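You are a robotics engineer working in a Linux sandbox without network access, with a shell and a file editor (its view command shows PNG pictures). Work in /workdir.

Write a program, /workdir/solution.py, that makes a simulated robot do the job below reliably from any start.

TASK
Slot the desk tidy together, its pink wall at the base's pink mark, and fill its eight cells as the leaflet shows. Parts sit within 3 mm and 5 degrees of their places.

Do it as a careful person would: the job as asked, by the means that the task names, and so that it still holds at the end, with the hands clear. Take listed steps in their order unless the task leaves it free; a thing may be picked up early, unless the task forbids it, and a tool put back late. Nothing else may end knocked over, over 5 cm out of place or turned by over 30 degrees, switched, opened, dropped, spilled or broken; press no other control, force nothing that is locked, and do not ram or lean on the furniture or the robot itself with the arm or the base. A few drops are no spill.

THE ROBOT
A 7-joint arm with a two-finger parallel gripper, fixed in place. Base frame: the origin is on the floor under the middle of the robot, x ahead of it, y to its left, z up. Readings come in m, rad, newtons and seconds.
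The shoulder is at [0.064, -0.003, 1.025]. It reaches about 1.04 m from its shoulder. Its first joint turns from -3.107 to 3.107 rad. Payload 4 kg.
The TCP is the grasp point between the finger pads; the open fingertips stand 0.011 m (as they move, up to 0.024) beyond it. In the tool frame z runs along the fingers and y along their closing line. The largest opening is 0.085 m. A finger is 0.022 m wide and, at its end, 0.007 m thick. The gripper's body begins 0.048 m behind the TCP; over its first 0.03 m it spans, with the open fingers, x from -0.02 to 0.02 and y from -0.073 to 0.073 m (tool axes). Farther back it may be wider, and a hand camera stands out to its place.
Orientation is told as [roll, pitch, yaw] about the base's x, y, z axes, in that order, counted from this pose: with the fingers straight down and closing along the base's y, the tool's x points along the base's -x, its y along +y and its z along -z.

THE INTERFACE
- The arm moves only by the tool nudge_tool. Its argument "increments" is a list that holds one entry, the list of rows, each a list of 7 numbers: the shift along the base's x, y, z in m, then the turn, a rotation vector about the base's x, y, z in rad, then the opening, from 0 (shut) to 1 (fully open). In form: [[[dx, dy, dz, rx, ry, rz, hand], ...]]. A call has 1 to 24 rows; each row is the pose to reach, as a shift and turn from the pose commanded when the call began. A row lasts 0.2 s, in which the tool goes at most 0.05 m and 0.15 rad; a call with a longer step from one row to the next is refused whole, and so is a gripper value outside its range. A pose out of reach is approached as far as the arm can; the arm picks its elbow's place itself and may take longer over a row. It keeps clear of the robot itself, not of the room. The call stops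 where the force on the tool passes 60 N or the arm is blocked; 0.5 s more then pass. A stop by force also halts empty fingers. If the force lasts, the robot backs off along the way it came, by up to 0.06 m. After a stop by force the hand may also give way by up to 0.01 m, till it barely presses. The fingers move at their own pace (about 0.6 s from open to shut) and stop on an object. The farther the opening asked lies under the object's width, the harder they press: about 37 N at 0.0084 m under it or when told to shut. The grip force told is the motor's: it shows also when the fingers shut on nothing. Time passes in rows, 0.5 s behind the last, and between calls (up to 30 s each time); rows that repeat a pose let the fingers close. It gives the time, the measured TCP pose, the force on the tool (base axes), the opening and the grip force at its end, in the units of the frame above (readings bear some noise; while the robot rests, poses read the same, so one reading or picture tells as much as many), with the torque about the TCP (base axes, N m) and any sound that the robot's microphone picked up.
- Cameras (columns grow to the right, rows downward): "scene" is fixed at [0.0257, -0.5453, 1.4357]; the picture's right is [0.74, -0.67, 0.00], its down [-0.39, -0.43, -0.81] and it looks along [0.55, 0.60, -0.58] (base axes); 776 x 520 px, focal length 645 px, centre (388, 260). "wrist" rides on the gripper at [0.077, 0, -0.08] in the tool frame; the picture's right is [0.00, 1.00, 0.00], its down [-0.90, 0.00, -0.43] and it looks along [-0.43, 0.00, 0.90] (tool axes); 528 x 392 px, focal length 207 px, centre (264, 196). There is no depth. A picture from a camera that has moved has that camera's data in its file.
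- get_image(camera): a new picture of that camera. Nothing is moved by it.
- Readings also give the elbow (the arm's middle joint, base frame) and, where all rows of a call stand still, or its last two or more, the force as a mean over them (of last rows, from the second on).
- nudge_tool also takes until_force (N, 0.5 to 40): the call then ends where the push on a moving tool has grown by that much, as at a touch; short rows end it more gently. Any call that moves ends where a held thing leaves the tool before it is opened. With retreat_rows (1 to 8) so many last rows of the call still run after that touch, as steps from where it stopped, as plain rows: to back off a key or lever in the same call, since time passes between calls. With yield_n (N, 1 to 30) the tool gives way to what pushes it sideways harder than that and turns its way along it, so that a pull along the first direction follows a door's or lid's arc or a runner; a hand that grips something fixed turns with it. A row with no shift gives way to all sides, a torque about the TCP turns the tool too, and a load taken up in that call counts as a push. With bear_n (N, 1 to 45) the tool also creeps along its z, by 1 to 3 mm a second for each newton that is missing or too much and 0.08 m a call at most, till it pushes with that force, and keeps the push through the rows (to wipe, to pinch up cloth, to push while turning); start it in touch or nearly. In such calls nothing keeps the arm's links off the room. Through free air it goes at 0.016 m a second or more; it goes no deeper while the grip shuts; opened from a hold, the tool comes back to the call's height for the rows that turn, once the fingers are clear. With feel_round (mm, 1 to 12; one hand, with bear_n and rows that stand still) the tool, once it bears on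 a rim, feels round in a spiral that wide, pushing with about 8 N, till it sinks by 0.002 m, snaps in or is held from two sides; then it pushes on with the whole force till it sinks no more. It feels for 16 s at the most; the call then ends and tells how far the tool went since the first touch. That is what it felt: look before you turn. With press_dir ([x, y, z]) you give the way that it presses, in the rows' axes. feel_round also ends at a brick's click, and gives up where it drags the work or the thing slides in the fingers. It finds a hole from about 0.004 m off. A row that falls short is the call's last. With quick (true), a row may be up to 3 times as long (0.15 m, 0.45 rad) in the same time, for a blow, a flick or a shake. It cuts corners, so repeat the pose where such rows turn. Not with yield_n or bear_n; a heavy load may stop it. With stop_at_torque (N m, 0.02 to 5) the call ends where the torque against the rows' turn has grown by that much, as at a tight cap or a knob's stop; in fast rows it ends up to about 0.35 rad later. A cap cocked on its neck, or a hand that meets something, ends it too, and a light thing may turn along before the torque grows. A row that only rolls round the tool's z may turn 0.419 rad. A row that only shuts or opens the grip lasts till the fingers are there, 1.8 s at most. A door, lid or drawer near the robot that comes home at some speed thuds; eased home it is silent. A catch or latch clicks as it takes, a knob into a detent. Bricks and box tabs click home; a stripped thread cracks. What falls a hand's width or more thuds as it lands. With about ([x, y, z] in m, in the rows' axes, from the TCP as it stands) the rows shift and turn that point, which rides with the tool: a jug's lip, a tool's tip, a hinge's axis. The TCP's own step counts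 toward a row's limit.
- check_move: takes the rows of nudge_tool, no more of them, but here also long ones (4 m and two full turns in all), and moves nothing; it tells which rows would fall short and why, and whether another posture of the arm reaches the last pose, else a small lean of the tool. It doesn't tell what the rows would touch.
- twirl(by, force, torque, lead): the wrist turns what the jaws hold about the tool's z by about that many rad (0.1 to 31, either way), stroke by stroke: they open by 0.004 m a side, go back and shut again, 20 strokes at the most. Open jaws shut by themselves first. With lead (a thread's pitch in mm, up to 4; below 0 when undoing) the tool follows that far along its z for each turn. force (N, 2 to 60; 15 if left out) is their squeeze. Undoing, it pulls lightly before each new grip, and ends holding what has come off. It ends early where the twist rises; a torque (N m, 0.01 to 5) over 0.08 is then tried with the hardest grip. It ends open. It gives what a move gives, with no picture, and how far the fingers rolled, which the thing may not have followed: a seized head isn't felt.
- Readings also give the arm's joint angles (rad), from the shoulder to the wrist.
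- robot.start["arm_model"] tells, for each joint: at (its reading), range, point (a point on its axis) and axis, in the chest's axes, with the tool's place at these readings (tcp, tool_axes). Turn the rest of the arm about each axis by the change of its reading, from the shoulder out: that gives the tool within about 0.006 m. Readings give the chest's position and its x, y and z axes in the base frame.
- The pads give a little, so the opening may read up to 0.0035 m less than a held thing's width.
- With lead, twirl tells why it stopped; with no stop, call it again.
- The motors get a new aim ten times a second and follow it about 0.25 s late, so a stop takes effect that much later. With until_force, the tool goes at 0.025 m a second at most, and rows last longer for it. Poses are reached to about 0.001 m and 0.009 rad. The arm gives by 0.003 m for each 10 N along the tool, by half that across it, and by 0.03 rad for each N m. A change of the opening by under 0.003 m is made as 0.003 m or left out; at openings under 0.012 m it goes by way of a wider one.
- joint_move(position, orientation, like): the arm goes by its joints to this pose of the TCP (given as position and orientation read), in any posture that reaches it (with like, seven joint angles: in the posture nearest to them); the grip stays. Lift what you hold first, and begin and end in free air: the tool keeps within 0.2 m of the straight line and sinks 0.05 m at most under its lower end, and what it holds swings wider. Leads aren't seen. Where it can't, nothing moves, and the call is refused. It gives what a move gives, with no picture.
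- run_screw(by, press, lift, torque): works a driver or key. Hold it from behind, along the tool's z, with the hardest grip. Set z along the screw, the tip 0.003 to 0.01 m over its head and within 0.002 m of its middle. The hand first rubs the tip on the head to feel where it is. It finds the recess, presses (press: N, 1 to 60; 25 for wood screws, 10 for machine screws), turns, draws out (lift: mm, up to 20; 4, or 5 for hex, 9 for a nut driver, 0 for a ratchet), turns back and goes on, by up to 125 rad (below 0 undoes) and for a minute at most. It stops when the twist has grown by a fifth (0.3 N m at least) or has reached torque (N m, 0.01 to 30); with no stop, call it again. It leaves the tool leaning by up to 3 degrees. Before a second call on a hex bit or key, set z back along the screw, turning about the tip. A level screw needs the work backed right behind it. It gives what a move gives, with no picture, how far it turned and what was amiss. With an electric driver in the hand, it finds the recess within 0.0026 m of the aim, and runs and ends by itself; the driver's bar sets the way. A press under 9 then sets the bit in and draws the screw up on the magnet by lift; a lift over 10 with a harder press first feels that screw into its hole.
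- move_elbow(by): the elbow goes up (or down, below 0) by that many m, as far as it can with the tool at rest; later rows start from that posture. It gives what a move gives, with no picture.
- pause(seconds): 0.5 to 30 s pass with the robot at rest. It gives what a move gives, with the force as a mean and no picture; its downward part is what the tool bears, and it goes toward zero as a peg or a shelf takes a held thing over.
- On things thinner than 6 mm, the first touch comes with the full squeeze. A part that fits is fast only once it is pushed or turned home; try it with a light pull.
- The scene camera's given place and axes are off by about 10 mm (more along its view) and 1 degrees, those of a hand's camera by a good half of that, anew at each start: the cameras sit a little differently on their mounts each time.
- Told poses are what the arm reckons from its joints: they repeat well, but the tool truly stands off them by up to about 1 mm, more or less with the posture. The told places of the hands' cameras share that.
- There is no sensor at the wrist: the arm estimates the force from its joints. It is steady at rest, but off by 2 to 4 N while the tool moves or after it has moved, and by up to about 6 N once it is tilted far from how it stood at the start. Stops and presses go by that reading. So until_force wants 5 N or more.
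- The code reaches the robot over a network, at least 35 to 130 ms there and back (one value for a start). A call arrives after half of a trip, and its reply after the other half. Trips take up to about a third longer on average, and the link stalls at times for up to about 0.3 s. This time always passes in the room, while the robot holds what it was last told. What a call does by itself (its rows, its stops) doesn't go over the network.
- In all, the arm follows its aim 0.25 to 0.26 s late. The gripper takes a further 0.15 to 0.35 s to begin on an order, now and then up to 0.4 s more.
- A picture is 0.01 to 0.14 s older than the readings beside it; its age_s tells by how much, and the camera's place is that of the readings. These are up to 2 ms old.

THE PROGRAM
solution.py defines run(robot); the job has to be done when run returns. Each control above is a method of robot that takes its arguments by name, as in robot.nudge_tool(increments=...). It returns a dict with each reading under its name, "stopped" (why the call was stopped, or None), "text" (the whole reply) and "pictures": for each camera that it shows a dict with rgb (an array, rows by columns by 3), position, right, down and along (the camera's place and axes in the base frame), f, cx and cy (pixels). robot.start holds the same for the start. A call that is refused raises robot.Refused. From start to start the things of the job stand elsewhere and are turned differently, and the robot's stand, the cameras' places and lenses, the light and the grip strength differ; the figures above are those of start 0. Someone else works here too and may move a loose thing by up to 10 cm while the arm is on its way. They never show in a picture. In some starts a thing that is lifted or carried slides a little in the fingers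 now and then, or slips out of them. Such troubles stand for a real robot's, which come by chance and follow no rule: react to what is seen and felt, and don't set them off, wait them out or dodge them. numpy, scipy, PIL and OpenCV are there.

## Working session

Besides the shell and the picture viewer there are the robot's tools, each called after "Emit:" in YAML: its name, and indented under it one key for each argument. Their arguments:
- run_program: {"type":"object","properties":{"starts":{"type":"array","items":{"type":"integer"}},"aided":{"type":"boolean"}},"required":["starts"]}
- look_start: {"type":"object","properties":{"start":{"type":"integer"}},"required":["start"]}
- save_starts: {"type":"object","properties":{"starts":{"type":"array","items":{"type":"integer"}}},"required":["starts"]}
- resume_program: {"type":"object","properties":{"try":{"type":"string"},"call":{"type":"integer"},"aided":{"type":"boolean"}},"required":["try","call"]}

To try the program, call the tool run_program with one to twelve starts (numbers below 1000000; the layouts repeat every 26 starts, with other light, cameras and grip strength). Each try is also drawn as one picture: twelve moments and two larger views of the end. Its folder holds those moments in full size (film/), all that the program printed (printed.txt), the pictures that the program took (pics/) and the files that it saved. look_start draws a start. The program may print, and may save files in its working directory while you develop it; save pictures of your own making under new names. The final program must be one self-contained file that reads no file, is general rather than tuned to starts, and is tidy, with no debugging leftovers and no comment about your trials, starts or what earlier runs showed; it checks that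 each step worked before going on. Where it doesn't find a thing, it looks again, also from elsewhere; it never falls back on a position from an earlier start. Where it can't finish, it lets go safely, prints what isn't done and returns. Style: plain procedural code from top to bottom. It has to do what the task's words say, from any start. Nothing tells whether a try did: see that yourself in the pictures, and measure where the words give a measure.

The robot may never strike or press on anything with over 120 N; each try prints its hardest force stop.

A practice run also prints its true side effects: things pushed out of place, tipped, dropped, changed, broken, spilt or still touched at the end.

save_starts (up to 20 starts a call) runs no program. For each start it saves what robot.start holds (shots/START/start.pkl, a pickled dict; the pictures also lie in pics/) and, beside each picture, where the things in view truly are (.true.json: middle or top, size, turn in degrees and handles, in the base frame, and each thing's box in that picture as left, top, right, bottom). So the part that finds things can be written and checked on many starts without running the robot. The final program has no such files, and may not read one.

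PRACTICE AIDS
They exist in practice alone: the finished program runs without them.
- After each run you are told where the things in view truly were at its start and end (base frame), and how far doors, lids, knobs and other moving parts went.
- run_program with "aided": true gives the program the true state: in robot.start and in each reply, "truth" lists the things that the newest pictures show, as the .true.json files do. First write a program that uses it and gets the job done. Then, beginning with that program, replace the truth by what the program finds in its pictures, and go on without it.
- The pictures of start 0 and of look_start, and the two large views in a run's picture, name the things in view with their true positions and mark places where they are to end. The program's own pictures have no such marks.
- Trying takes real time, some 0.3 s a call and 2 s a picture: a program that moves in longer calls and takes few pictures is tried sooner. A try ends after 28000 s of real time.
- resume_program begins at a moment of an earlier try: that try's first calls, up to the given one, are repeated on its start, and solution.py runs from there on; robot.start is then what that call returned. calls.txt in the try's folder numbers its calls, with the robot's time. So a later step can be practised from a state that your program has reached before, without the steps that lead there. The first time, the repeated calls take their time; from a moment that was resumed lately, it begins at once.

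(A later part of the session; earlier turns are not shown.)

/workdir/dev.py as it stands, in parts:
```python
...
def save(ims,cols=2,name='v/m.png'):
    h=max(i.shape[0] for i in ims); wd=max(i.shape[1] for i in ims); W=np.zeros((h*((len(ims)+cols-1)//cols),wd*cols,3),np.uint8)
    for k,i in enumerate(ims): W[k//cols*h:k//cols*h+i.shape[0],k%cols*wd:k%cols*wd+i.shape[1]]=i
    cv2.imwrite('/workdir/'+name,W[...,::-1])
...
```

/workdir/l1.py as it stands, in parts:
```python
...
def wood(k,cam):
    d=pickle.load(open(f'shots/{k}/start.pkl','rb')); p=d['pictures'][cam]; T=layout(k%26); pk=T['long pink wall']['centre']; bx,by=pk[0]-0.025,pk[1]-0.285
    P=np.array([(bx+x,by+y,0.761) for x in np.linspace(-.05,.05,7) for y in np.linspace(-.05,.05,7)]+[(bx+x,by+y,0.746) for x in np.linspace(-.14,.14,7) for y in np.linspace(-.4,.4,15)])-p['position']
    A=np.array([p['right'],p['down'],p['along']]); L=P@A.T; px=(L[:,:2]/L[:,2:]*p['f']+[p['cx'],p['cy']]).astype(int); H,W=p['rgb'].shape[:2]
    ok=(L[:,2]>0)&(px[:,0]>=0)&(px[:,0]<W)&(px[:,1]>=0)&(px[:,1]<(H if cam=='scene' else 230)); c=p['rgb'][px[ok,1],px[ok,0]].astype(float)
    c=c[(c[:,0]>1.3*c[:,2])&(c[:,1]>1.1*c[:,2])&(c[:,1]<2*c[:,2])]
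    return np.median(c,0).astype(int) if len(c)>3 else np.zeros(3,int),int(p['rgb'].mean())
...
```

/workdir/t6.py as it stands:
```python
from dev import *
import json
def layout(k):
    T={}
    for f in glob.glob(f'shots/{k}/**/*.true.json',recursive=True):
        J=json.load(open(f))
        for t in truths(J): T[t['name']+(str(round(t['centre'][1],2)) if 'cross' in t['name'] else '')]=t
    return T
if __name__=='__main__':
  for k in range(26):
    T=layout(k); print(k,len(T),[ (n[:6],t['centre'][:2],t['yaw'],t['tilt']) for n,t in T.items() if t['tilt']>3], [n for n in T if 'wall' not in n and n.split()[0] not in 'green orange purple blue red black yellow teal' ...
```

View /workdir/runs/050_start794/film.png

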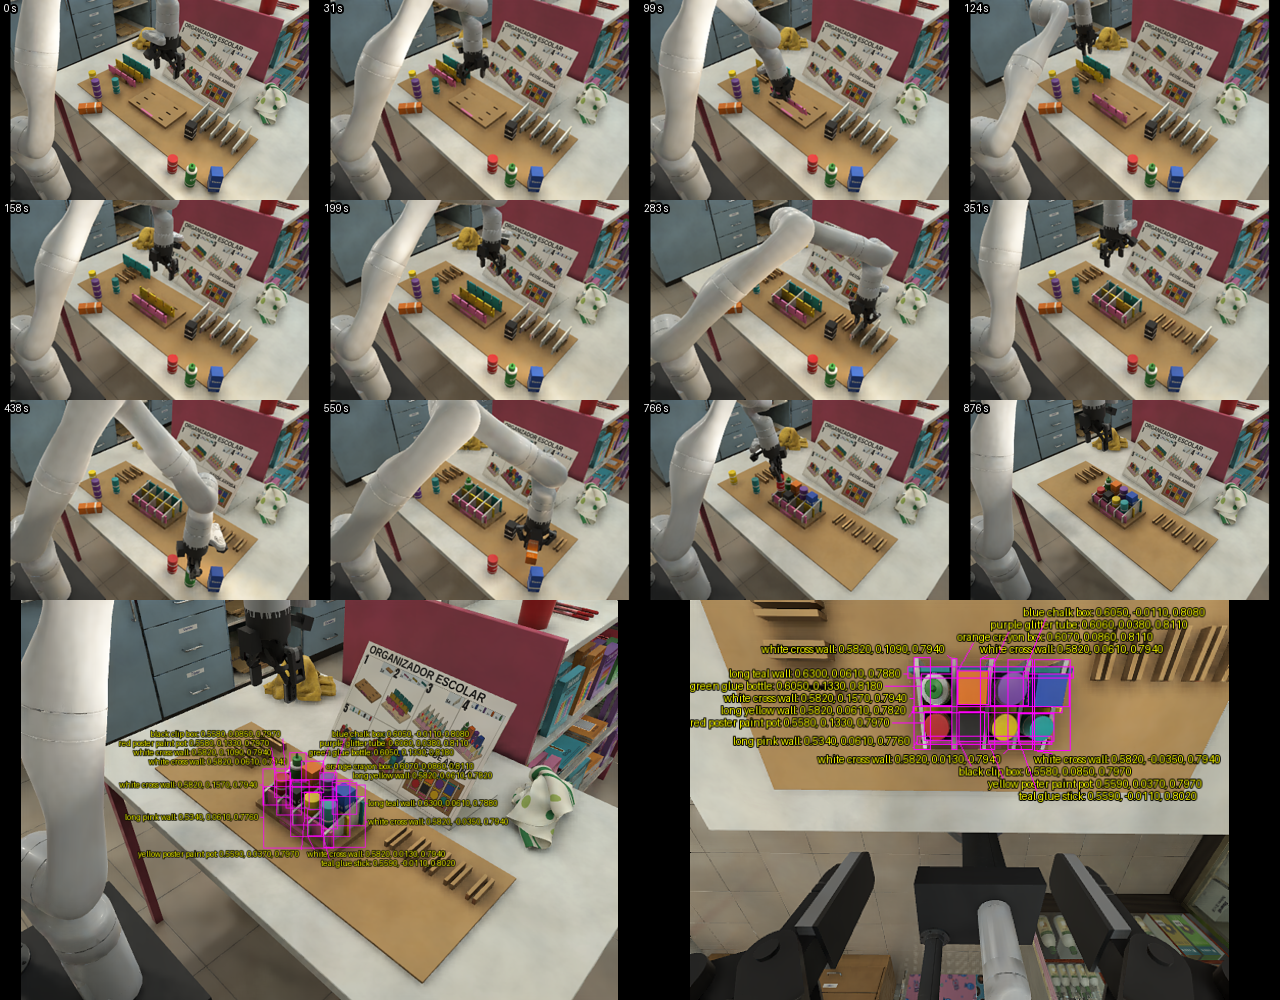

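```bash
cd /workdir && cat l1.py; cat > k7.py <<'E'
from l1 import *
R=[];T=[]
for k in sorted(int(x) for x in os.listdir('shots')):
    im=cv2.imread(f'shots/{k}/pics/000_wrist.png')[...,::-1].copy(); c,m=wood(k,'wrist')
    g=im.astype(np.float32).mean(2); hp=g-cv2.GaussianBlur(g,(0,0),1.5)
    fing=np.s_[300:340,60:110]
    noise=1.48*np.median(np.abs(hp[fing]))
    gr=np.hypot(cv2.Sobel(g,-1,1,0),cv2.Sobel(g,-1,0,1)); gb=cv2.GaussianBlur(g,(0,0),2); grb=np.hypot(cv2.Sobel(gb,-1,1,0),cv2.Sobel(gb,-1,0,1))
    sharp=np.percentile(gr,99.5)/np.percentile(grb,99.5)
    c=np.array(c,float); R.append((k,c[1],c[0]/max(c[1],1),c[2]/max(c[1],1),noise,sharp,m)); T.append(cv2.putText(cv2.resize(im,(132,98),interpolation=cv2.INTER_AREA),str(k),(2,94),0,0.4,(255,255,0),1))
R=np.array(R); np.set_printoptions(suppress=True,precision=2,linewidth=200)
ok=R[:,1]>0
for j,n in enumerate(['G','R/G','B/G','noise','sharp','mean'],1):
    Q=R[ok] if j<4 else R; o=np.argsort(Q[:,j]); print(n,'low',[(int(Q[i,0]),round(Q[i,j],2).item()) for i in o[:4]],'med',np.median(Q[:,j]).round(2),'high',[(int(Q[i,0]),round(Q[i,j],2).item()) for i in o[-4:]])
from dev import save
save(T,13)
E
python k7.py
```

```text
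from dev import *
import json
def matcol(p,T):
    pk=[t for t in T if t['name']=='long pink wall']
    return pk
from t6 import layout
def wood(k,cam):
    d=pickle.load(open(f'shots/{k}/start.pkl','rb')); p=d['pictures'][cam]; T=layout(k%26); pk=T['long pink wall']['centre']; bx,by=pk[0]-0.025,pk[1]-0.285
    P=np.array([(bx+x,by+y,0.761) for x in np.linspace(-.05,.05,7) for y in np.linspace(-.05,.05,7)]+[(bx+x,by+y,0.746) for x in np.linspace(-.14,.14,7) for y in np.linspace(-.4,.4,15)])-p['position']
    A=np.array([p['right'],p['down'],p['along']]); L=P@A.T; px=(L[:,:2]/L[:,2:]*p['f']+[p['cx'],p['cy']]).astype(int); H,W=p['rgb'].shape[:2]
    ok=(L[:,2]>0)&(px[:,0]>=0)&(px[:,0]<W)&(px[:,1]>=0)&(px[:,1]<(H if cam=='scene' else 230)); c=p['rgb'][px[ok,1],px[ok,0]].astype(float)
    c=c[(c[:,0]>1.3*c[:,2])&(c[:,1]>1.1*c[:,2])&(c[:,1]<2*c[:,2])]
    return np.median(c,0).astype(int) if len(c)>3 else np.zeros(3,int),int(p['rgb'].mean())
if __name__=='__main__':
  for k in sorted(int(x) for x in os.listdir('shots')):
    if k>=int(sys.argv[1]): print(k,k%26,*wood(k,'wrist'),*wood(k,'scene'))
G low [(746, 77.0), (10, 84.0), (756, 86.0), (782, 88.0)] med 112.0 high [(757, 143.0), (801, 151.0), (621, 251.0), (794, 254.0)]
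R/G low [(794, 1.0), (621, 1.02), (4, 1.16), (11, 1.18)] med 1.26 high [(752, 1.35), (765, 1.36), (779, 1.36), (712, 1.37)]
B/G low [(712, 0.6), (10, 0.61), (23, 0.61), (753, 0.61)] med 0.66 high [(4, 0.71), (802, 0.71), (794, 0.73), (816, 0.76)]
noise low [(20, 0.83), (751, 0.9), (762, 0.91), (788, 0.95)] med 1.95 high [(750, 6.22), (800, 6.24), (787, 6.81), (766, 8.14)]
sharp low [(1, 1.81), (760, 1.83), (818, 1.89), (775, 1.9)] med 2.48 high [(13, 3.07), (805, 3.07), (783, 3.08), (766, 3.35)]
mean low [(7, 68.0), (10, 70.0), (746, 70.0), (782, 74.0)] med 99.5 high [(752, 140.0), (813, 145.0), (621, 186.0), (794, 202.0)]
```

View /workdir/v/m.png

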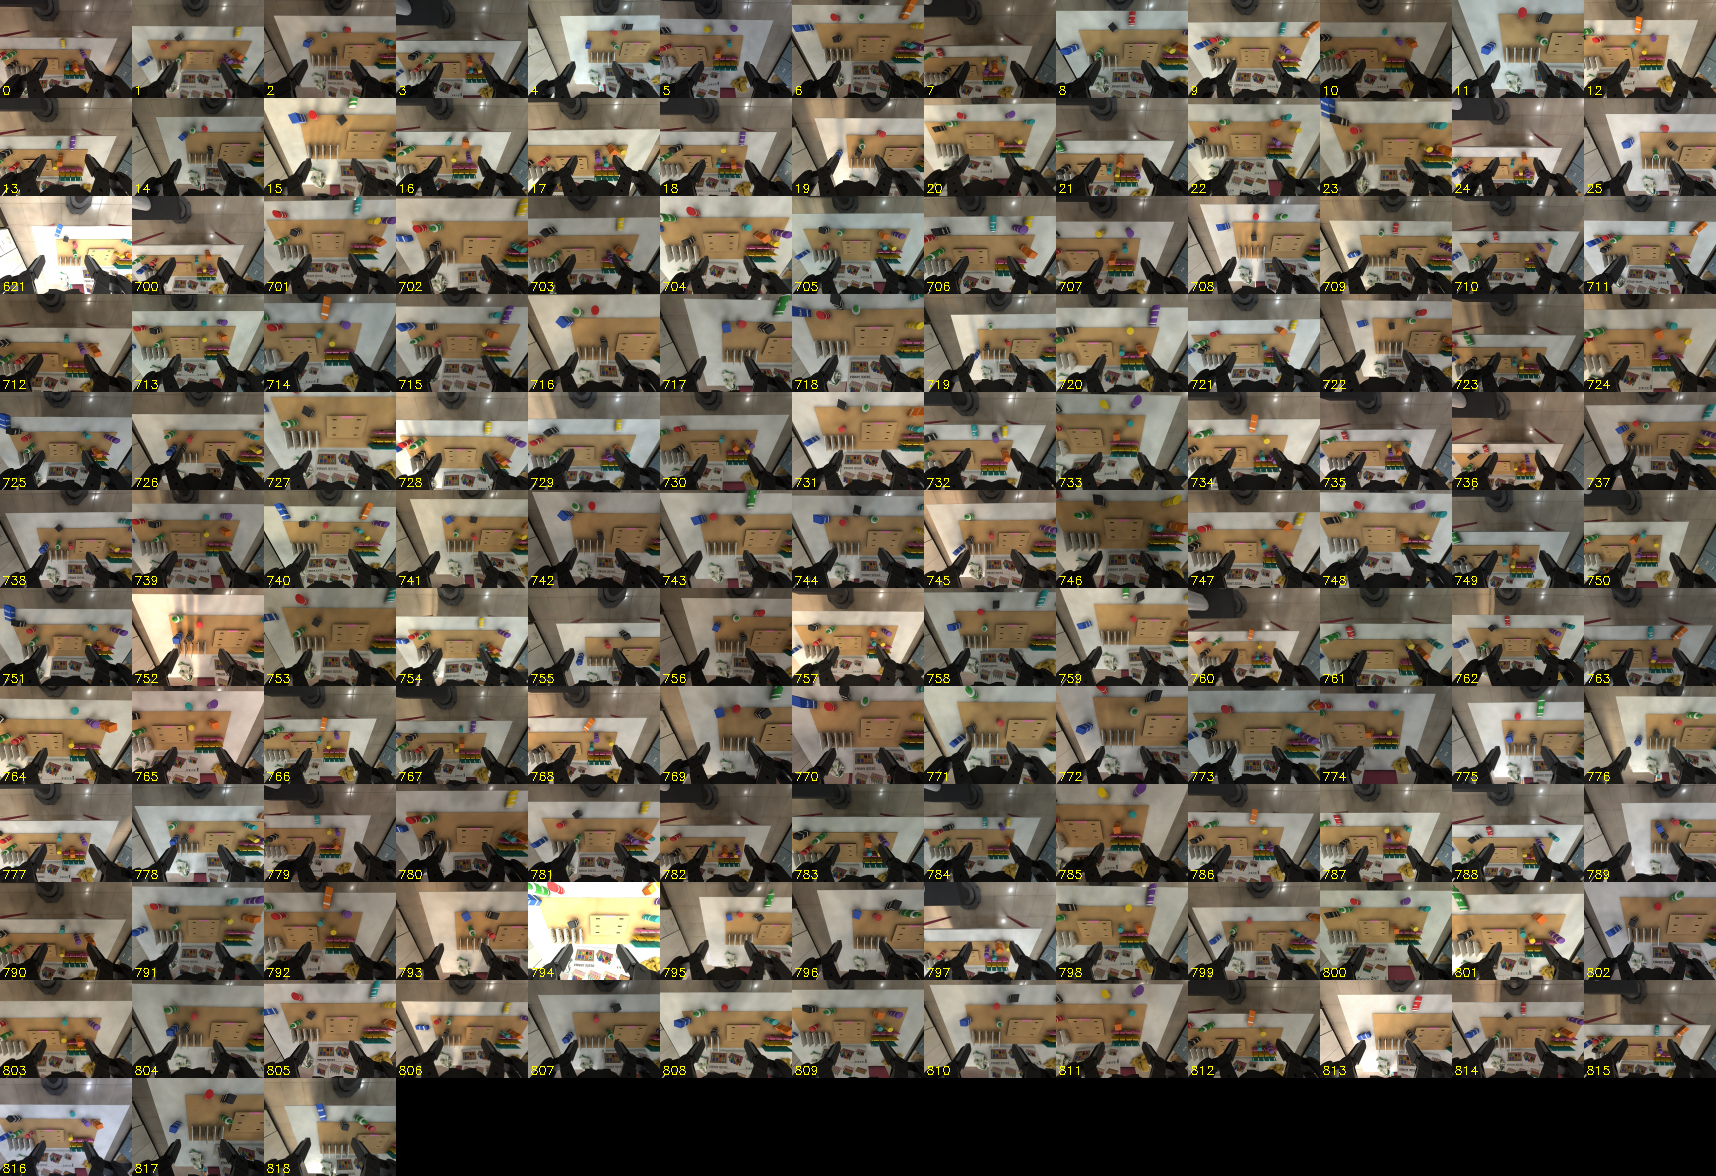

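Emit:
run_program:
  starts: [752,757,813,728,766,760,816,712,801,797]
  aided: true

```text
start 752: the program ran to its end; ended at 1181 s after 584 calls; force stops 0; side effects: none; picture: runs/051_start752/film.png
truly, at the start (base frame, m): long pink wall middle [0.66, 0.445, 0.77], turned -90.0 degrees; long yellow wall middle [0.71, 0.445, 0.776], turned -90.0 degrees; long teal wall middle [0.76, 0.445, 0.782], turned -90.0 degrees; white cross wall middle [0.71, -0.025, 0.779], turned -90.0 degrees; white cross wall middle [0.71, -0.075, 0.779], turned -90.0 degrees; white cross wall middle [0.71, -0.125, 0.779], turned -90.0 degrees; white cross wall middle [0.71, -0.175, 0.779], turned -90.0 degrees; white cross wall middle [0.71, -0.225, 0.779], turned -90.0 degrees; green glue bottle middle [0.488, -0.186, 0.803], turned -163.0 degrees; orange crayon box middle [0.436, 0.437, 0.79], turned -96.0 degrees; purple glitter tube middle [0.608, 0.477, 0.796], turned 154.0 degrees; blue chalk box middle [0.607, -0.202, 0.793], turned 176.0 degrees; red poster paint pot middle [0.521, -0.068, 0.782], turned 88.0 degrees; black clip box middle [0.601, -0.127, 0.782], turned -62.0 degrees; yellow poster paint pot middle [0.605, 0.415, 0.782], turned -23.0 degrees; teal glue stick middle [0.499, 0.338, 0.787], turned -169.0 degrees
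truly, at the end (base frame, m): long pink wall middle [0.585, 0.16, 0.776], turned -90.0 degrees; long yellow wall middle [0.633, 0.16, 0.782], turned -90.0 degrees; long teal wall middle [0.681, 0.16, 0.788], turned -90.0 degrees; white cross wall middle [0.633, 0.112, 0.794], turned -90.0 degrees; white cross wall middle [0.634, 0.16, 0.794], turned -90.0 degrees; white cross wall middle [0.633, 0.256, 0.794], turned -90.0 degrees; white cross wall middle [0.634, 0.064, 0.794], turned -90.0 degrees; white cross wall middle [0.634, 0.208, 0.794], turned -90.0 degrees; green glue bottle middle [0.657, 0.232, 0.818], turned -131.0 degrees; orange crayon box middle [0.658, 0.185, 0.811], turned -89.0 degrees; purple glitter tube middle [0.658, 0.137, 0.811], turned 168.0 degrees; blue chalk box middle [0.657, 0.089, 0.808], turned -90.0 degrees; red poster paint pot middle [0.61, 0.232, 0.797], turned 54.0 degrees; black clip box middle [0.61, 0.184, 0.797], turned -90.0 degrees; yellow poster paint pot middle [0.609, 0.136, 0.797], turned -7.0 degrees; teal glue stick middle [0.61, 0.089, 0.802], turned -166.0 degrees
Setback: the cross wall 1 slipped out of the fingers.
Setback: the cross wall 5 is not where it was.
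Setback: there is no room to take the cross wall 5.
Setback: the cross wall 5 is not where it was.
Setback: the cross wall 5 is not where it was.
Setback: the cross wall 5 has shifted in the fingers.
The desk tidy is put together and filled.

start 757: the program ran to its end; ended at 671 s after 376 calls; force stops 0; side effects: none; picture: runs/051_start757/film.png
truly, at the start (base frame, m): long pink wall middle [0.56, 0.495, 0.77], turned -90.0 degrees; long yellow wall middle [0.61, 0.495, 0.776], turned -90.0 degrees; long teal wall middle [0.66, 0.495, 0.782], turned -90.0 degrees; white cross wall middle [0.61, 0.025, 0.779], turned -90.0 degrees; white cross wall middle [0.61, -0.025, 0.779], turned -90.0 degrees; white cross wall middle [0.61, -0.075, 0.779], turned -90.0 degrees; white cross wall middle [0.61, -0.125, 0.779], turned -90.0 degrees; white cross wall middle [0.61, -0.175, 0.779], turned -90.0 degrees; green glue bottle middle [0.391, 0.104, 0.803], turned -89.0 degrees; orange crayon box middle [0.411, 0.404, 0.796], turned 171.0 degrees; purple glitter tube middle [0.408, 0.507, 0.796], turned 29.0 degrees; blue chalk box middle [0.587, -0.268, 0.787], turned -148.0 degrees; red poster paint pot middle [0.503, -0.036, 0.782], turned -38.0 degrees; black clip box middle [0.376, -0.018, 0.782], turned -22.0 degrees; yellow poster paint pot middle [0.511, 0.5, 0.782], turned -47.0 degrees; teal glue stick middle [0.502, 0.425, 0.787], turned 172.0 degrees
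truly, at the end (base frame, m): long pink wall middle [0.485, 0.21, 0.776], turned -90.0 degrees; long yellow wall middle [0.533, 0.21, 0.782], turned -90.0 degrees; long teal wall middle [0.581, 0.21, 0.788], turned -90.0 degrees; white cross wall middle [0.532, 0.21, 0.794], turned -90.0 degrees; white cross wall middle [0.532, 0.306, 0.794], turned -90.0 degrees; white cross wall middle [0.533, 0.114, 0.794], turned -90.0 degrees; white cross wall middle [0.532, 0.258, 0.794], turned -90.0 degrees; white cross wall middle [0.532, 0.162, 0.794], turned -90.0 degrees; green glue bottle middle [0.557, 0.281, 0.818], turned -97.0 degrees; orange crayon box middle [0.556, 0.234, 0.811], turned -180.0 degrees; purple glitter tube middle [0.557, 0.187, 0.811], turned 27.0 degrees; blue chalk box middle [0.557, 0.139, 0.808], turned 0.0 degrees; red poster paint pot middle [0.509, 0.281, 0.797], turned -84.0 degrees; black clip box middle [0.509, 0.235, 0.797], turned 0.0 degrees; yellow poster paint pot middle [0.509, 0.186, 0.797], turned -45.0 degrees; teal glue stick middle [0.51, 0.138, 0.802], turned 164.0 degrees
The desk tidy is put together and filled.

start 813: the program ran to its end; ended at 816 s after 430 calls; force stops 0; side effects: none; picture: runs/051_start813/film.png
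truly, at the start (base frame, m): long pink wall middle [0.66, 0.395, 0.77], turned -90.0 degrees; long yellow wall middle [0.71, 0.395, 0.776], turned -90.0 degrees; long teal wall middle [0.76, 0.395, 0.782], turned -90.0 degrees; white cross wall middle [0.71, -0.075, 0.779], turned -90.0 degrees; white cross wall middle [0.71, -0.125, 0.779], turned -90.0 degrees; white cross wall middle [0.71, -0.175, 0.779], turned -90.0 degrees; white cross wall middle [0.71, -0.225, 0.779], turned -90.0 degrees; white cross wall middle [0.71, -0.275, 0.779], turned -90.0 degrees; green glue bottle middle [0.44, -0.141, 0.797], turned -69.0 degrees; orange crayon box middle [0.534, 0.403, 0.796], turned -122.0 degrees; purple glitter tube middle [0.545, 0.335, 0.796], turned -3.0 degrees; blue chalk box middle [0.635, -0.385, 0.758], turned -73.0 degrees; red poster paint pot middle [0.421, -0.044, 0.758], turned -97.0 degrees; black clip box middle [0.613, -0.049, 0.782], turned -30.0 degrees; yellow poster paint pot middle [0.484, 0.32, 0.782], turned -31.0 degrees; teal glue stick middle [0.477, 0.472, 0.787], turned 17.0 degrees
truly, at the end (base frame, m): long pink wall middle [0.584, 0.108, 0.776], turned -90.0 degrees; long yellow wall middle [0.632, 0.109, 0.782], turned -90.0 degrees; long teal wall middle [0.68, 0.109, 0.788], turned -90.0 degrees; white cross wall middle [0.632, 0.109, 0.794], turned -90.0 degrees; white cross wall middle [0.632, 0.204, 0.794], turned -90.0 degrees; white cross wall middle [0.632, 0.012, 0.794], turned -90.0 degrees; white cross wall middle [0.632, 0.157, 0.794], turned -90.0 degrees; white cross wall middle [0.632, 0.06, 0.794], turned -90.0 degrees; green glue bottle middle [0.654, 0.18, 0.818], turned -40.0 degrees; orange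 crayon box middle [0.656, 0.133, 0.811], turned -90.0 degrees; purple glitter tube middle [0.656, 0.084, 0.811], turned 20.0 degrees; blue chalk box middle [0.656, 0.036, 0.808], turned -90.0 degrees; red poster paint pot middle [0.609, 0.18, 0.797], turned 29.0 degrees; black clip box middle [0.609, 0.133, 0.797], turned 0.0 degrees; yellow poster paint pot middle [0.608, 0.084, 0.797], turned -28.0 degrees; teal glue stick middle [0.608, 0.037, 0.802], turned 7.0 degrees
The desk tidy is put together and filled.

start 728: the program ran to its end; ended at 1890 s after 1041 calls; force stops 0; side effects: tidy yellow on the floor; picture: runs/051_start728/film.png
truly, at the start (base frame, m): long pink wall middle [0.66, 0.445, 0.77], turned -90.0 degrees; long yellow wall middle [0.71, 0.445, 0.776], turned -90.0 degrees; long teal wall middle [0.76, 0.445, 0.782], turned -90.0 degrees; white cross wall middle [0.71, -0.025, 0.779], turned -90.0 degrees; white cross wall middle [0.71, -0.075, 0.779], turned -90.0 degrees; white cross wall middle [0.71, -0.125, 0.779], turned -90.0 degrees; white cross wall middle [0.71, -0.175, 0.779], turned -90.0 degrees; white cross wall middle [0.71, -0.225, 0.779], turned -90.0 degrees; green glue bottle middle [0.502, -0.096, 0.803], turned -174.0 degrees; orange crayon box middle [0.612, 0.441, 0.796], turned -40.0 degrees; purple glitter tube middle [0.48, 0.489, 0.796], turned 120.0 degrees; blue chalk box middle [0.572, -0.343, 0.758], turned 86.0 degrees; red poster paint pot middle [0.508, -0.186, 0.782], turned 123.0 degrees; black clip box middle [0.614, -0.134, 0.782], turned -11.0 degrees; yellow poster paint pot middle [0.413, 0.331, 0.758], turned -85.0 degrees; teal glue stick middle [0.616, 0.368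, 0.787], turned 123.0 degrees
truly, at the end (base frame, m): long pink wall middle [0.584, 0.159, 0.776], turned -90.0 degrees; long yellow wall middle [0.632, 0.16, 0.782], turned -90.0 degrees; long teal wall middle [0.68, 0.16, 0.788], turned -90.0 degrees; white cross wall middle [0.632, 0.159, 0.794], turned -90.0 degrees; white cross wall middle [0.632, 0.255, 0.794], turned -90.0 degrees; white cross wall middle [0.633, 0.063, 0.794], turned -90.0 degrees; white cross wall middle [0.632, 0.207, 0.794], turned -90.0 degrees; white cross wall middle [0.632, 0.111, 0.794], turned -90.0 degrees; green glue bottle middle [0.656, 0.231, 0.818], turned -148.0 degrees; orange crayon box middle [0.656, 0.184, 0.811], turned 0.0 degrees; purple glitter tube middle [0.657, 0.136, 0.811], turned 126.0 degrees; blue chalk box middle [0.656, 0.089, 0.808], turned 90.0 degrees; red poster paint pot middle [0.608, 0.231, 0.797], turned -88.0 degrees; black clip box middle [0.609, 0.183, 0.797], turned 0.0 degrees; yellow poster paint pot middle [0.53, 0.646, 0.018], turned 25.0 degrees; teal glue stick middle [0.616, 0.368, 0.787], turned 123.0 degrees
Setback: the cross wall 5 slipped out of the fingers.
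Setback: the cross wall 5 is not where it was.
Setback: the cross wall 5 has shifted in the fingers.
Setback: the blue box is not where it was.
Setback: the yellow pot slipped out of the fingers.
Setback: the yellow pot is not found.
Setback: the yellow pot is not found.
Setback: the yellow pot is not found.
Setback: the yellow pot is not found.
Setback: the yellow pot is not found.
Setback: the yellow pot is not found.
Setback: the yellow pot is not found.
Setback: the yellow pot is not found.
Setback: the yellow pot is not found.
Setback: the yellow pot is not found.
Setback: the yellow pot is not found.
Setback: the yellow pot is not found.
Setback: the yellow pot is not found.
Setback: the yellow pot is not found.
Setback: the yellow pot is not found.
Setback: the yellow pot is not found.
Setback: the yellow pot is not found.
Setback: the yellow pot is not found.
Setback: the yellow pot is not found.
Setback: the yellow pot is not found.
Setback: the yellow pot is not found.
Setback: there is no room to take the yellow pot.
Setback: the yellow pot is not found.
Setback: the yellow pot is not found.
Setback: the yellow pot is not found.
Setback: the yellow pot is not found.
Setback: the yellow pot is not found.
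Setback: the yellow pot is not found.
Not in place: yellow pot, teal stick.

start 766: the program ran to its end; ended at 1200 s after 621 calls; force stops 0; side effects: none; picture: runs/051_start766/film.png
truly, at the start (base frame, m): long pink wall middle [0.61, 0.345, 0.77], turned -90.0 degrees; long yellow wall middle [0.66, 0.345, 0.776], turned -90.0 degrees; long teal wall middle [0.71, 0.345, 0.782], turned -90.0 degrees; white cross wall middle [0.66, -0.125, 0.779], turned -90.0 degrees; white cross wall middle [0.66, -0.175, 0.779], turned -90.0 degrees; white cross wall middle [0.66, -0.225, 0.779], turned -90.0 degrees; white cross wall middle [0.66, -0.275, 0.779], turned -90.0 degrees; white cross wall middle [0.66, -0.325, 0.779], turned -90.0 degrees; green glue bottle middle [0.391, -0.096, 0.797], turned -25.0 degrees; orange crayon box middle [0.355, 0.258, 0.758], turned -103.0 degrees; purple glitter tube middle [0.427, 0.356, 0.796], turned -95.0 degrees; blue chalk box middle [0.357, -0.319, 0.758], turned -169.0 degrees; red poster paint pot middle [0.442, -0.023, 0.782], turned -87.0 degrees; black clip box middle [0.433, -0.18, 0.782], turned 170.0 degrees; yellow poster paint pot middle [0.534, 0.293, 0.782], turned 21.0 degrees; teal glue stick middle [0.477, 0.219, 0.787], turned -166.0 degrees
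truly, at the end (base frame, m): long pink wall middle [0.533, 0.059, 0.776], turned 90.0 degrees; long yellow wall middle [0.581, 0.059, 0.782], turned -90.0 degrees; long teal wall middle [0.629, 0.059, 0.788], turned -90.0 degrees; white cross wall middle [0.581, 0.059, 0.794], turned -90.0 degrees; white cross wall middle [0.582, 0.155, 0.794], turned -90.0 degrees; white cross wall middle [0.581, -0.037, 0.794], turned -90.0 degrees; white cross wall middle [0.581, 0.107, 0.794], turned -90.0 degrees; white cross wall middle [0.581, 0.011, 0.794], turned -90.0 degrees; green glue bottle middle [0.605, 0.131, 0.818], turned -1.0 degrees; orange crayon box middle [0.605, 0.083, 0.811], turned 90.0 degrees; purple glitter tube middle [0.605, 0.035, 0.811], turned -85.0 degrees; blue chalk box middle [0.606, -0.014, 0.808], turned 90.0 degrees; red poster paint pot middle [0.558, 0.131, 0.797], turned 42.0 degrees; black clip box middle [0.558, 0.083, 0.797], turned 180.0 degrees; yellow poster paint pot middle [0.558, 0.035, 0.797], turned 42.0 degrees; teal glue stick middle [0.557, -0.013, 0.802], turned -160.0 degrees
Setback: the pink wall slipped out of the fingers.
Setback: the pink wall slipped out of the fingers.
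Setback: the pink wall slipped out of the fingers.
Setback: the teal wall slipped out of the fingers.
The desk tidy is put together and filled.

start 760: the program ran to its end; ended at 754 s after 406 calls; force stops 0; side effects: none; picture: runs/051_start760/film.png
truly, at the start (base frame, m): long pink wall middle [0.56, 0.445, 0.77], turned -90.0 degrees; long yellow wall middle [0.61, 0.445, 0.776], turned -90.0 degrees; long teal wall middle [0.66, 0.445, 0.782], turned -90.0 degrees; white cross wall middle [0.61, -0.025, 0.779], turned -90.0 degrees; white cross wall middle [0.61, -0.075, 0.779], turned -90.0 degrees; white cross wall middle [0.61, -0.125, 0.779], turned -90.0 degrees; white cross wall middle [0.61, -0.175, 0.779], turned -90.0 degrees; white cross wall middle [0.61, -0.225, 0.779], turned -90.0 degrees; green glue bottle middle [0.343, 0.056, 0.797], turned -64.0 degrees; orange crayon box middle [0.295, 0.338, 0.758], turned -103.0 degrees; purple glitter tube middle [0.517, 0.479, 0.796], turned 43.0 degrees; blue chalk box middle [0.4, -0.301, 0.787], turned -84.0 degrees; red poster paint pot middle [0.344, -0.096, 0.776], turned -33.0 degrees; black clip box middle [0.469, -0.106, 0.782], turned -175.0 degrees; yellow poster paint pot middle [0.384, 0.415, 0.782], turned 66.0 degrees; teal glue stick middle [0.51, 0.398, 0.787], turned 97.0 degrees
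truly, at the end (base frame, m): long pink wall middle [0.484, 0.159, 0.776], turned -90.0 degrees; long yellow wall middle [0.532, 0.159, 0.782], turned -90.0 degrees; long teal wall middle [0.58, 0.159, 0.788], turned -90.0 degrees; white cross wall middle [0.532, 0.16, 0.794], turned -90.0 degrees; white cross wall middle [0.532, 0.256, 0.794], turned -90.0 degrees; white cross wall middle [0.533, 0.064, 0.794], turned -90.0 degrees; white cross wall middle [0.532, 0.207, 0.794], turned -90.0 degrees; white cross wall middle [0.532, 0.111, 0.794], turned -90.0 degrees; green glue bottle middle [0.556, 0.232, 0.818], turned -64.0 degrees; orange crayon box middle [0.556, 0.184, 0.811], turned -90.0 degrees; purple glitter tube middle [0.557, 0.136, 0.811], turned 56.0 degrees; blue chalk box middle [0.557, 0.089, 0.808], turned 90.0 degrees; red poster paint pot middle [0.509, 0.232, 0.797], turned 118.0 degrees; black clip box middle [0.509, 0.183, 0.797], turned 180.0 degrees; yellow poster paint pot middle [0.51, 0.135, 0.797], turned 73.0 degrees; teal glue stick middle [0.51, 0.088, 0.802], turned 93.0 degrees
The desk tidy is put together and filled.

start 816: the program ran to its end; ended at 696 s after 376 calls; force stops 0; side effects: none; picture: runs/051_start816/film.png
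truly, at the start (base frame, m): long pink wall middle [0.66, 0.345, 0.77], turned -90.0 degrees; long yellow wall middle [0.71, 0.345, 0.776], turned -90.0 degrees; long teal wall middle [0.76, 0.345, 0.782], turned -90.0 degrees; white cross wall middle [0.71, -0.125, 0.779], turned -90.0 degrees; white cross wall middle [0.71, -0.175, 0.779], turned -90.0 degrees; white cross wall middle [0.71, -0.225, 0.779], turned -90.0 degrees; white cross wall middle [0.71, -0.275, 0.779], turned -90.0 degrees; white cross wall middle [0.71, -0.325, 0.779], turned -90.0 degrees; green glue bottle middle [0.585, -0.197, 0.803], turned 178.0 degrees; orange crayon box middle [0.498, 0.424, 0.796], turned -153.0 degrees; purple glitter tube middle [0.482, 0.339, 0.796], turned -78.0 degrees; blue chalk box middle [0.614, -0.309, 0.793], turned -164.0 degrees; red poster paint pot middle [0.599, -0.104, 0.782], turned 77.0 degrees; black clip box middle [0.466, -0.183, 0.781], turned -138.0 degrees; yellow poster paint pot middle [0.621, 0.238, 0.782], turned -4.0 degrees; teal glue stick middle [0.426, 0.245, 0.781], turned 176.0 degrees
truly, at the end (base frame, m): long pink wall middle [0.583, 0.06, 0.776], turned -90.0 degrees; long yellow wall middle [0.631, 0.06, 0.782], turned -90.0 degrees; long teal wall middle [0.679, 0.06, 0.788], turned 90.0 degrees; white cross wall middle [0.63, 0.06, 0.794], turned -90.0 degrees; white cross wall middle [0.631, 0.156, 0.794], turned -90.0 degrees; white cross wall middle [0.63, -0.036, 0.794], turned -90.0 degrees; white cross wall middle [0.63, 0.108, 0.794], turned -90.0 degrees; white cross wall middle [0.63, 0.012, 0.794], turned -90.0 degrees; green glue bottle middle [0.655, 0.132, 0.818], turned -150.0 degrees; orange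 crayon box middle [0.655, 0.085, 0.811], turned -90.0 degrees; purple glitter tube middle [0.655, 0.036, 0.811], turned -64.0 degrees; blue chalk box middle [0.654, -0.012, 0.808], turned -180.0 degrees; red poster paint pot middle [0.607, 0.131, 0.797], turned 41.0 degrees; black clip box middle [0.608, 0.085, 0.797], turned -90.0 degrees; yellow poster paint pot middle [0.606, 0.037, 0.797], turned 24.0 degrees; teal glue stick middle [0.607, -0.012, 0.802], turned 105.0 degrees
The desk tidy is put together and filled.

start 712: the program ran to its end; ended at 747 s after 397 calls; force stops 0; side effects: none; picture: runs/051_start712/film.png
truly, at the start (base frame, m): long pink wall middle [0.66, 0.345, 0.77], turned -90.0 degrees; long yellow wall middle [0.71, 0.345, 0.776], turned -90.0 degrees; long teal wall middle [0.76, 0.345, 0.782], turned -90.0 degrees; white cross wall middle [0.71, -0.125, 0.779], turned -90.0 degrees; white cross wall middle [0.71, -0.175, 0.779], turned -90.0 degrees; white cross wall middle [0.71, -0.225, 0.779], turned -90.0 degrees; white cross wall middle [0.71, -0.275, 0.779], turned -90.0 degrees; white cross wall middle [0.71, -0.325, 0.779], turned -90.0 degrees; green glue bottle middle [0.585, -0.197, 0.803], turned 178.0 degrees; orange crayon box middle [0.498, 0.424, 0.796], turned -153.0 degrees; purple glitter tube middle [0.482, 0.339, 0.796], turned -78.0 degrees; blue chalk box middle [0.614, -0.309, 0.793], turned -164.0 degrees; red poster paint pot middle [0.599, -0.104, 0.782], turned 77.0 degrees; black clip box middle [0.466, -0.183, 0.781], turned -138.0 degrees; yellow poster paint pot middle [0.621, 0.238, 0.782], turned -4.0 degrees; teal glue stick middle [0.426, 0.245, 0.781], turned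 176.0 degrees
truly, at the end (base frame, m): long pink wall middle [0.586, 0.06, 0.776], turned -90.0 degrees; long yellow wall middle [0.634, 0.06, 0.782], turned -90.0 degrees; long teal wall middle [0.682, 0.06, 0.788], turned 90.0 degrees; white cross wall middle [0.634, 0.06, 0.794], turned -90.0 degrees; white cross wall middle [0.634, 0.156, 0.794], turned -90.0 degrees; white cross wall middle [0.634, -0.036, 0.794], turned -90.0 degrees; white cross wall middle [0.634, 0.108, 0.794], turned -90.0 degrees; white cross wall middle [0.634, 0.012, 0.794], turned -90.0 degrees; green glue bottle middle [0.657, 0.131, 0.818], turned -150.0 degrees; orange crayon box middle [0.657, 0.084, 0.811], turned -90.0 degrees; purple glitter tube middle [0.658, 0.035, 0.811], turned -62.0 degrees; blue chalk box middle [0.659, -0.014, 0.808], turned 180.0 degrees; red poster paint pot middle [0.61, 0.132, 0.797], turned 38.0 degrees; black clip box middle [0.61, 0.083, 0.797], turned -90.0 degrees; yellow poster paint pot middle [0.609, 0.035, 0.797], turned 18.0 degrees; teal glue stick middle [0.61, -0.012, 0.802], turned 100.0 degrees
Setback: the yellow pot slipped out of the fingers.
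The desk tidy is put together and filled.

start 801: the program ran to its end; ended at 724 s after 403 calls; force stops 0; side effects: none; picture: runs/051_start801/film.png
truly, at the start (base frame, m): long pink wall middle [0.66, 0.345, 0.77], turned -90.0 degrees; long yellow wall middle [0.71, 0.345, 0.776], turned -90.0 degrees; long teal wall middle [0.76, 0.345, 0.782], turned -90.0 degrees; white cross wall middle [0.71, -0.125, 0.779], turned -90.0 degrees; white cross wall middle [0.71, -0.175, 0.779], turned -90.0 degrees; white cross wall middle [0.71, -0.225, 0.779], turned -90.0 degrees; white cross wall middle [0.71, -0.275, 0.779], turned -90.0 degrees; white cross wall middle [0.71, -0.325, 0.779], turned -90.0 degrees; green glue bottle middle [0.392, -0.119, 0.758], turned 93.0 degrees; orange crayon box middle [0.488, 0.297, 0.796], turned 46.0 degrees; purple glitter tube middle [0.601, 0.422, 0.796], turned -40.0 degrees; blue chalk box middle [0.57, -0.302, 0.793], turned -73.0 degrees; red poster paint pot middle [0.444, -0.25, 0.776], turned 45.0 degrees; black clip box middle [0.594, -0.147, 0.782], turned -92.0 degrees; yellow poster paint pot middle [0.621, 0.274, 0.782], turned 80.0 degrees; teal glue stick middle [0.575, 0.216, 0.787], turned -10.0 degrees
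truly, at the end (base frame, m): long pink wall middle [0.584, 0.06, 0.776], turned -90.0 degrees; long yellow wall middle [0.632, 0.061, 0.782], turned -90.0 degrees; long teal wall middle [0.68, 0.061, 0.788], turned 90.0 degrees; white cross wall middle [0.632, 0.061, 0.794], turned -90.0 degrees; white cross wall middle [0.632, 0.157, 0.794], turned -90.0 degrees; white cross wall middle [0.632, -0.035, 0.794], turned -90.0 degrees; white cross wall middle [0.632, 0.109, 0.794], turned -90.0 degrees; white cross wall middle [0.632, 0.013, 0.794], turned -90.0 degrees; green glue bottle middle [0.656, 0.132, 0.818], turned -21.0 degrees; orange crayon box middle [0.657, 0.086, 0.811], turned 90.0 degrees; purple glitter tube middle [0.656, 0.036, 0.811], turned -21.0 degrees; blue chalk box middle [0.657, -0.012, 0.808], turned -90.0 degrees; red poster paint pot middle [0.609, 0.131, 0.797], turned 71.0 degrees; black clip box middle [0.608, 0.085, 0.797], turned -90.0 degrees; yellow poster paint pot middle [0.608, 0.036, 0.797], turned 103.0 degrees; teal glue stick middle [0.609, -0.011, 0.802], turned 6.0 degrees
The desk tidy is put together and filled.

start 797: the program ran to its end; ended at 1074 s after 552 calls; force stops 0; side effects: none; picture: runs/051_start797/film.png
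truly, at the start (base frame, m): long pink wall middle [0.61, 0.445, 0.77], turned -90.0 degrees; long yellow wall middle [0.66, 0.445, 0.776], turned -90.0 degrees; long teal wall middle [0.71, 0.445, 0.782], turned -90.0 degrees; white cross wall middle [0.66, -0.025, 0.779], turned -90.0 degrees; white cross wall middle [0.66, -0.075, 0.779], turned -90.0 degrees; white cross wall middle [0.66, -0.125, 0.779], turned -90.0 degrees; white cross wall middle [0.66, -0.175, 0.779], turned -90.0 degrees; white cross wall middle [0.66, -0.225, 0.779], turned -90.0 degrees; green glue bottle middle [0.397, -0.156, 0.797], turned 34.0 degrees; orange crayon box middle [0.432, 0.448, 0.796], turned -35.0 degrees; purple glitter tube middle [0.478, 0.36, 0.796], turned 139.0 degrees; blue chalk box middle [0.647, -0.286, 0.79], turned -47.0 degrees; red poster paint pot middle [0.526, -0.019, 0.782], turned 44.0 degrees; black clip box middle [0.564, -0.185, 0.782], turned -169.0 degrees; yellow poster paint pot middle [0.444, 0.514, 0.782], turned 84.0 degrees; teal glue stick middle [0.532, 0.417, 0.787], turned 3.0 degrees
truly, at the end (base frame, m): long pink wall middle [0.535, 0.16, 0.776], turned -90.0 degrees; long yellow wall middle [0.583, 0.16, 0.782], turned -90.0 degrees; long teal wall middle [0.631, 0.16, 0.788], turned -90.0 degrees; white cross wall middle [0.583, 0.16, 0.794], turned -90.0 degrees; white cross wall middle [0.583, 0.256, 0.794], turned -90.0 degrees; white cross wall middle [0.583, 0.111, 0.794], turned -90.0 degrees; white cross wall middle [0.583, 0.208, 0.794], turned -90.0 degrees; white cross wall middle [0.583, 0.064, 0.794], turned -90.0 degrees; green glue bottle middle [0.607, 0.231, 0.818], turned 67.0 degrees; orange crayon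 box middle [0.607, 0.184, 0.811], turned 0.0 degrees; purple glitter tube middle [0.607, 0.137, 0.811], turned 155.0 degrees; blue chalk box middle [0.604, 0.088, 0.808], turned 90.0 degrees; red poster paint pot middle [0.56, 0.232, 0.797], turned 175.0 degrees; black clip box middle [0.559, 0.184, 0.797], turned -180.0 degrees; yellow poster paint pot middle [0.559, 0.135, 0.797], turned 78.0 degrees; teal glue stick middle [0.56, 0.088, 0.802], turned -7.0 degrees
Setback: the cross wall 3 slipped out of the fingers.
Setback: the arm stopped short.
Setback: there is no room to take the cross wall 5.
Setback: the fingers did not get hold of the cross wall 5.
Setback: the fingers did not get hold of the cross wall 5.
Setback: the fingers did not get hold of the cross wall 5.
Setback: the fingers did not get hold of the cross wall 5.
The desk tidy is put together and filled.
```

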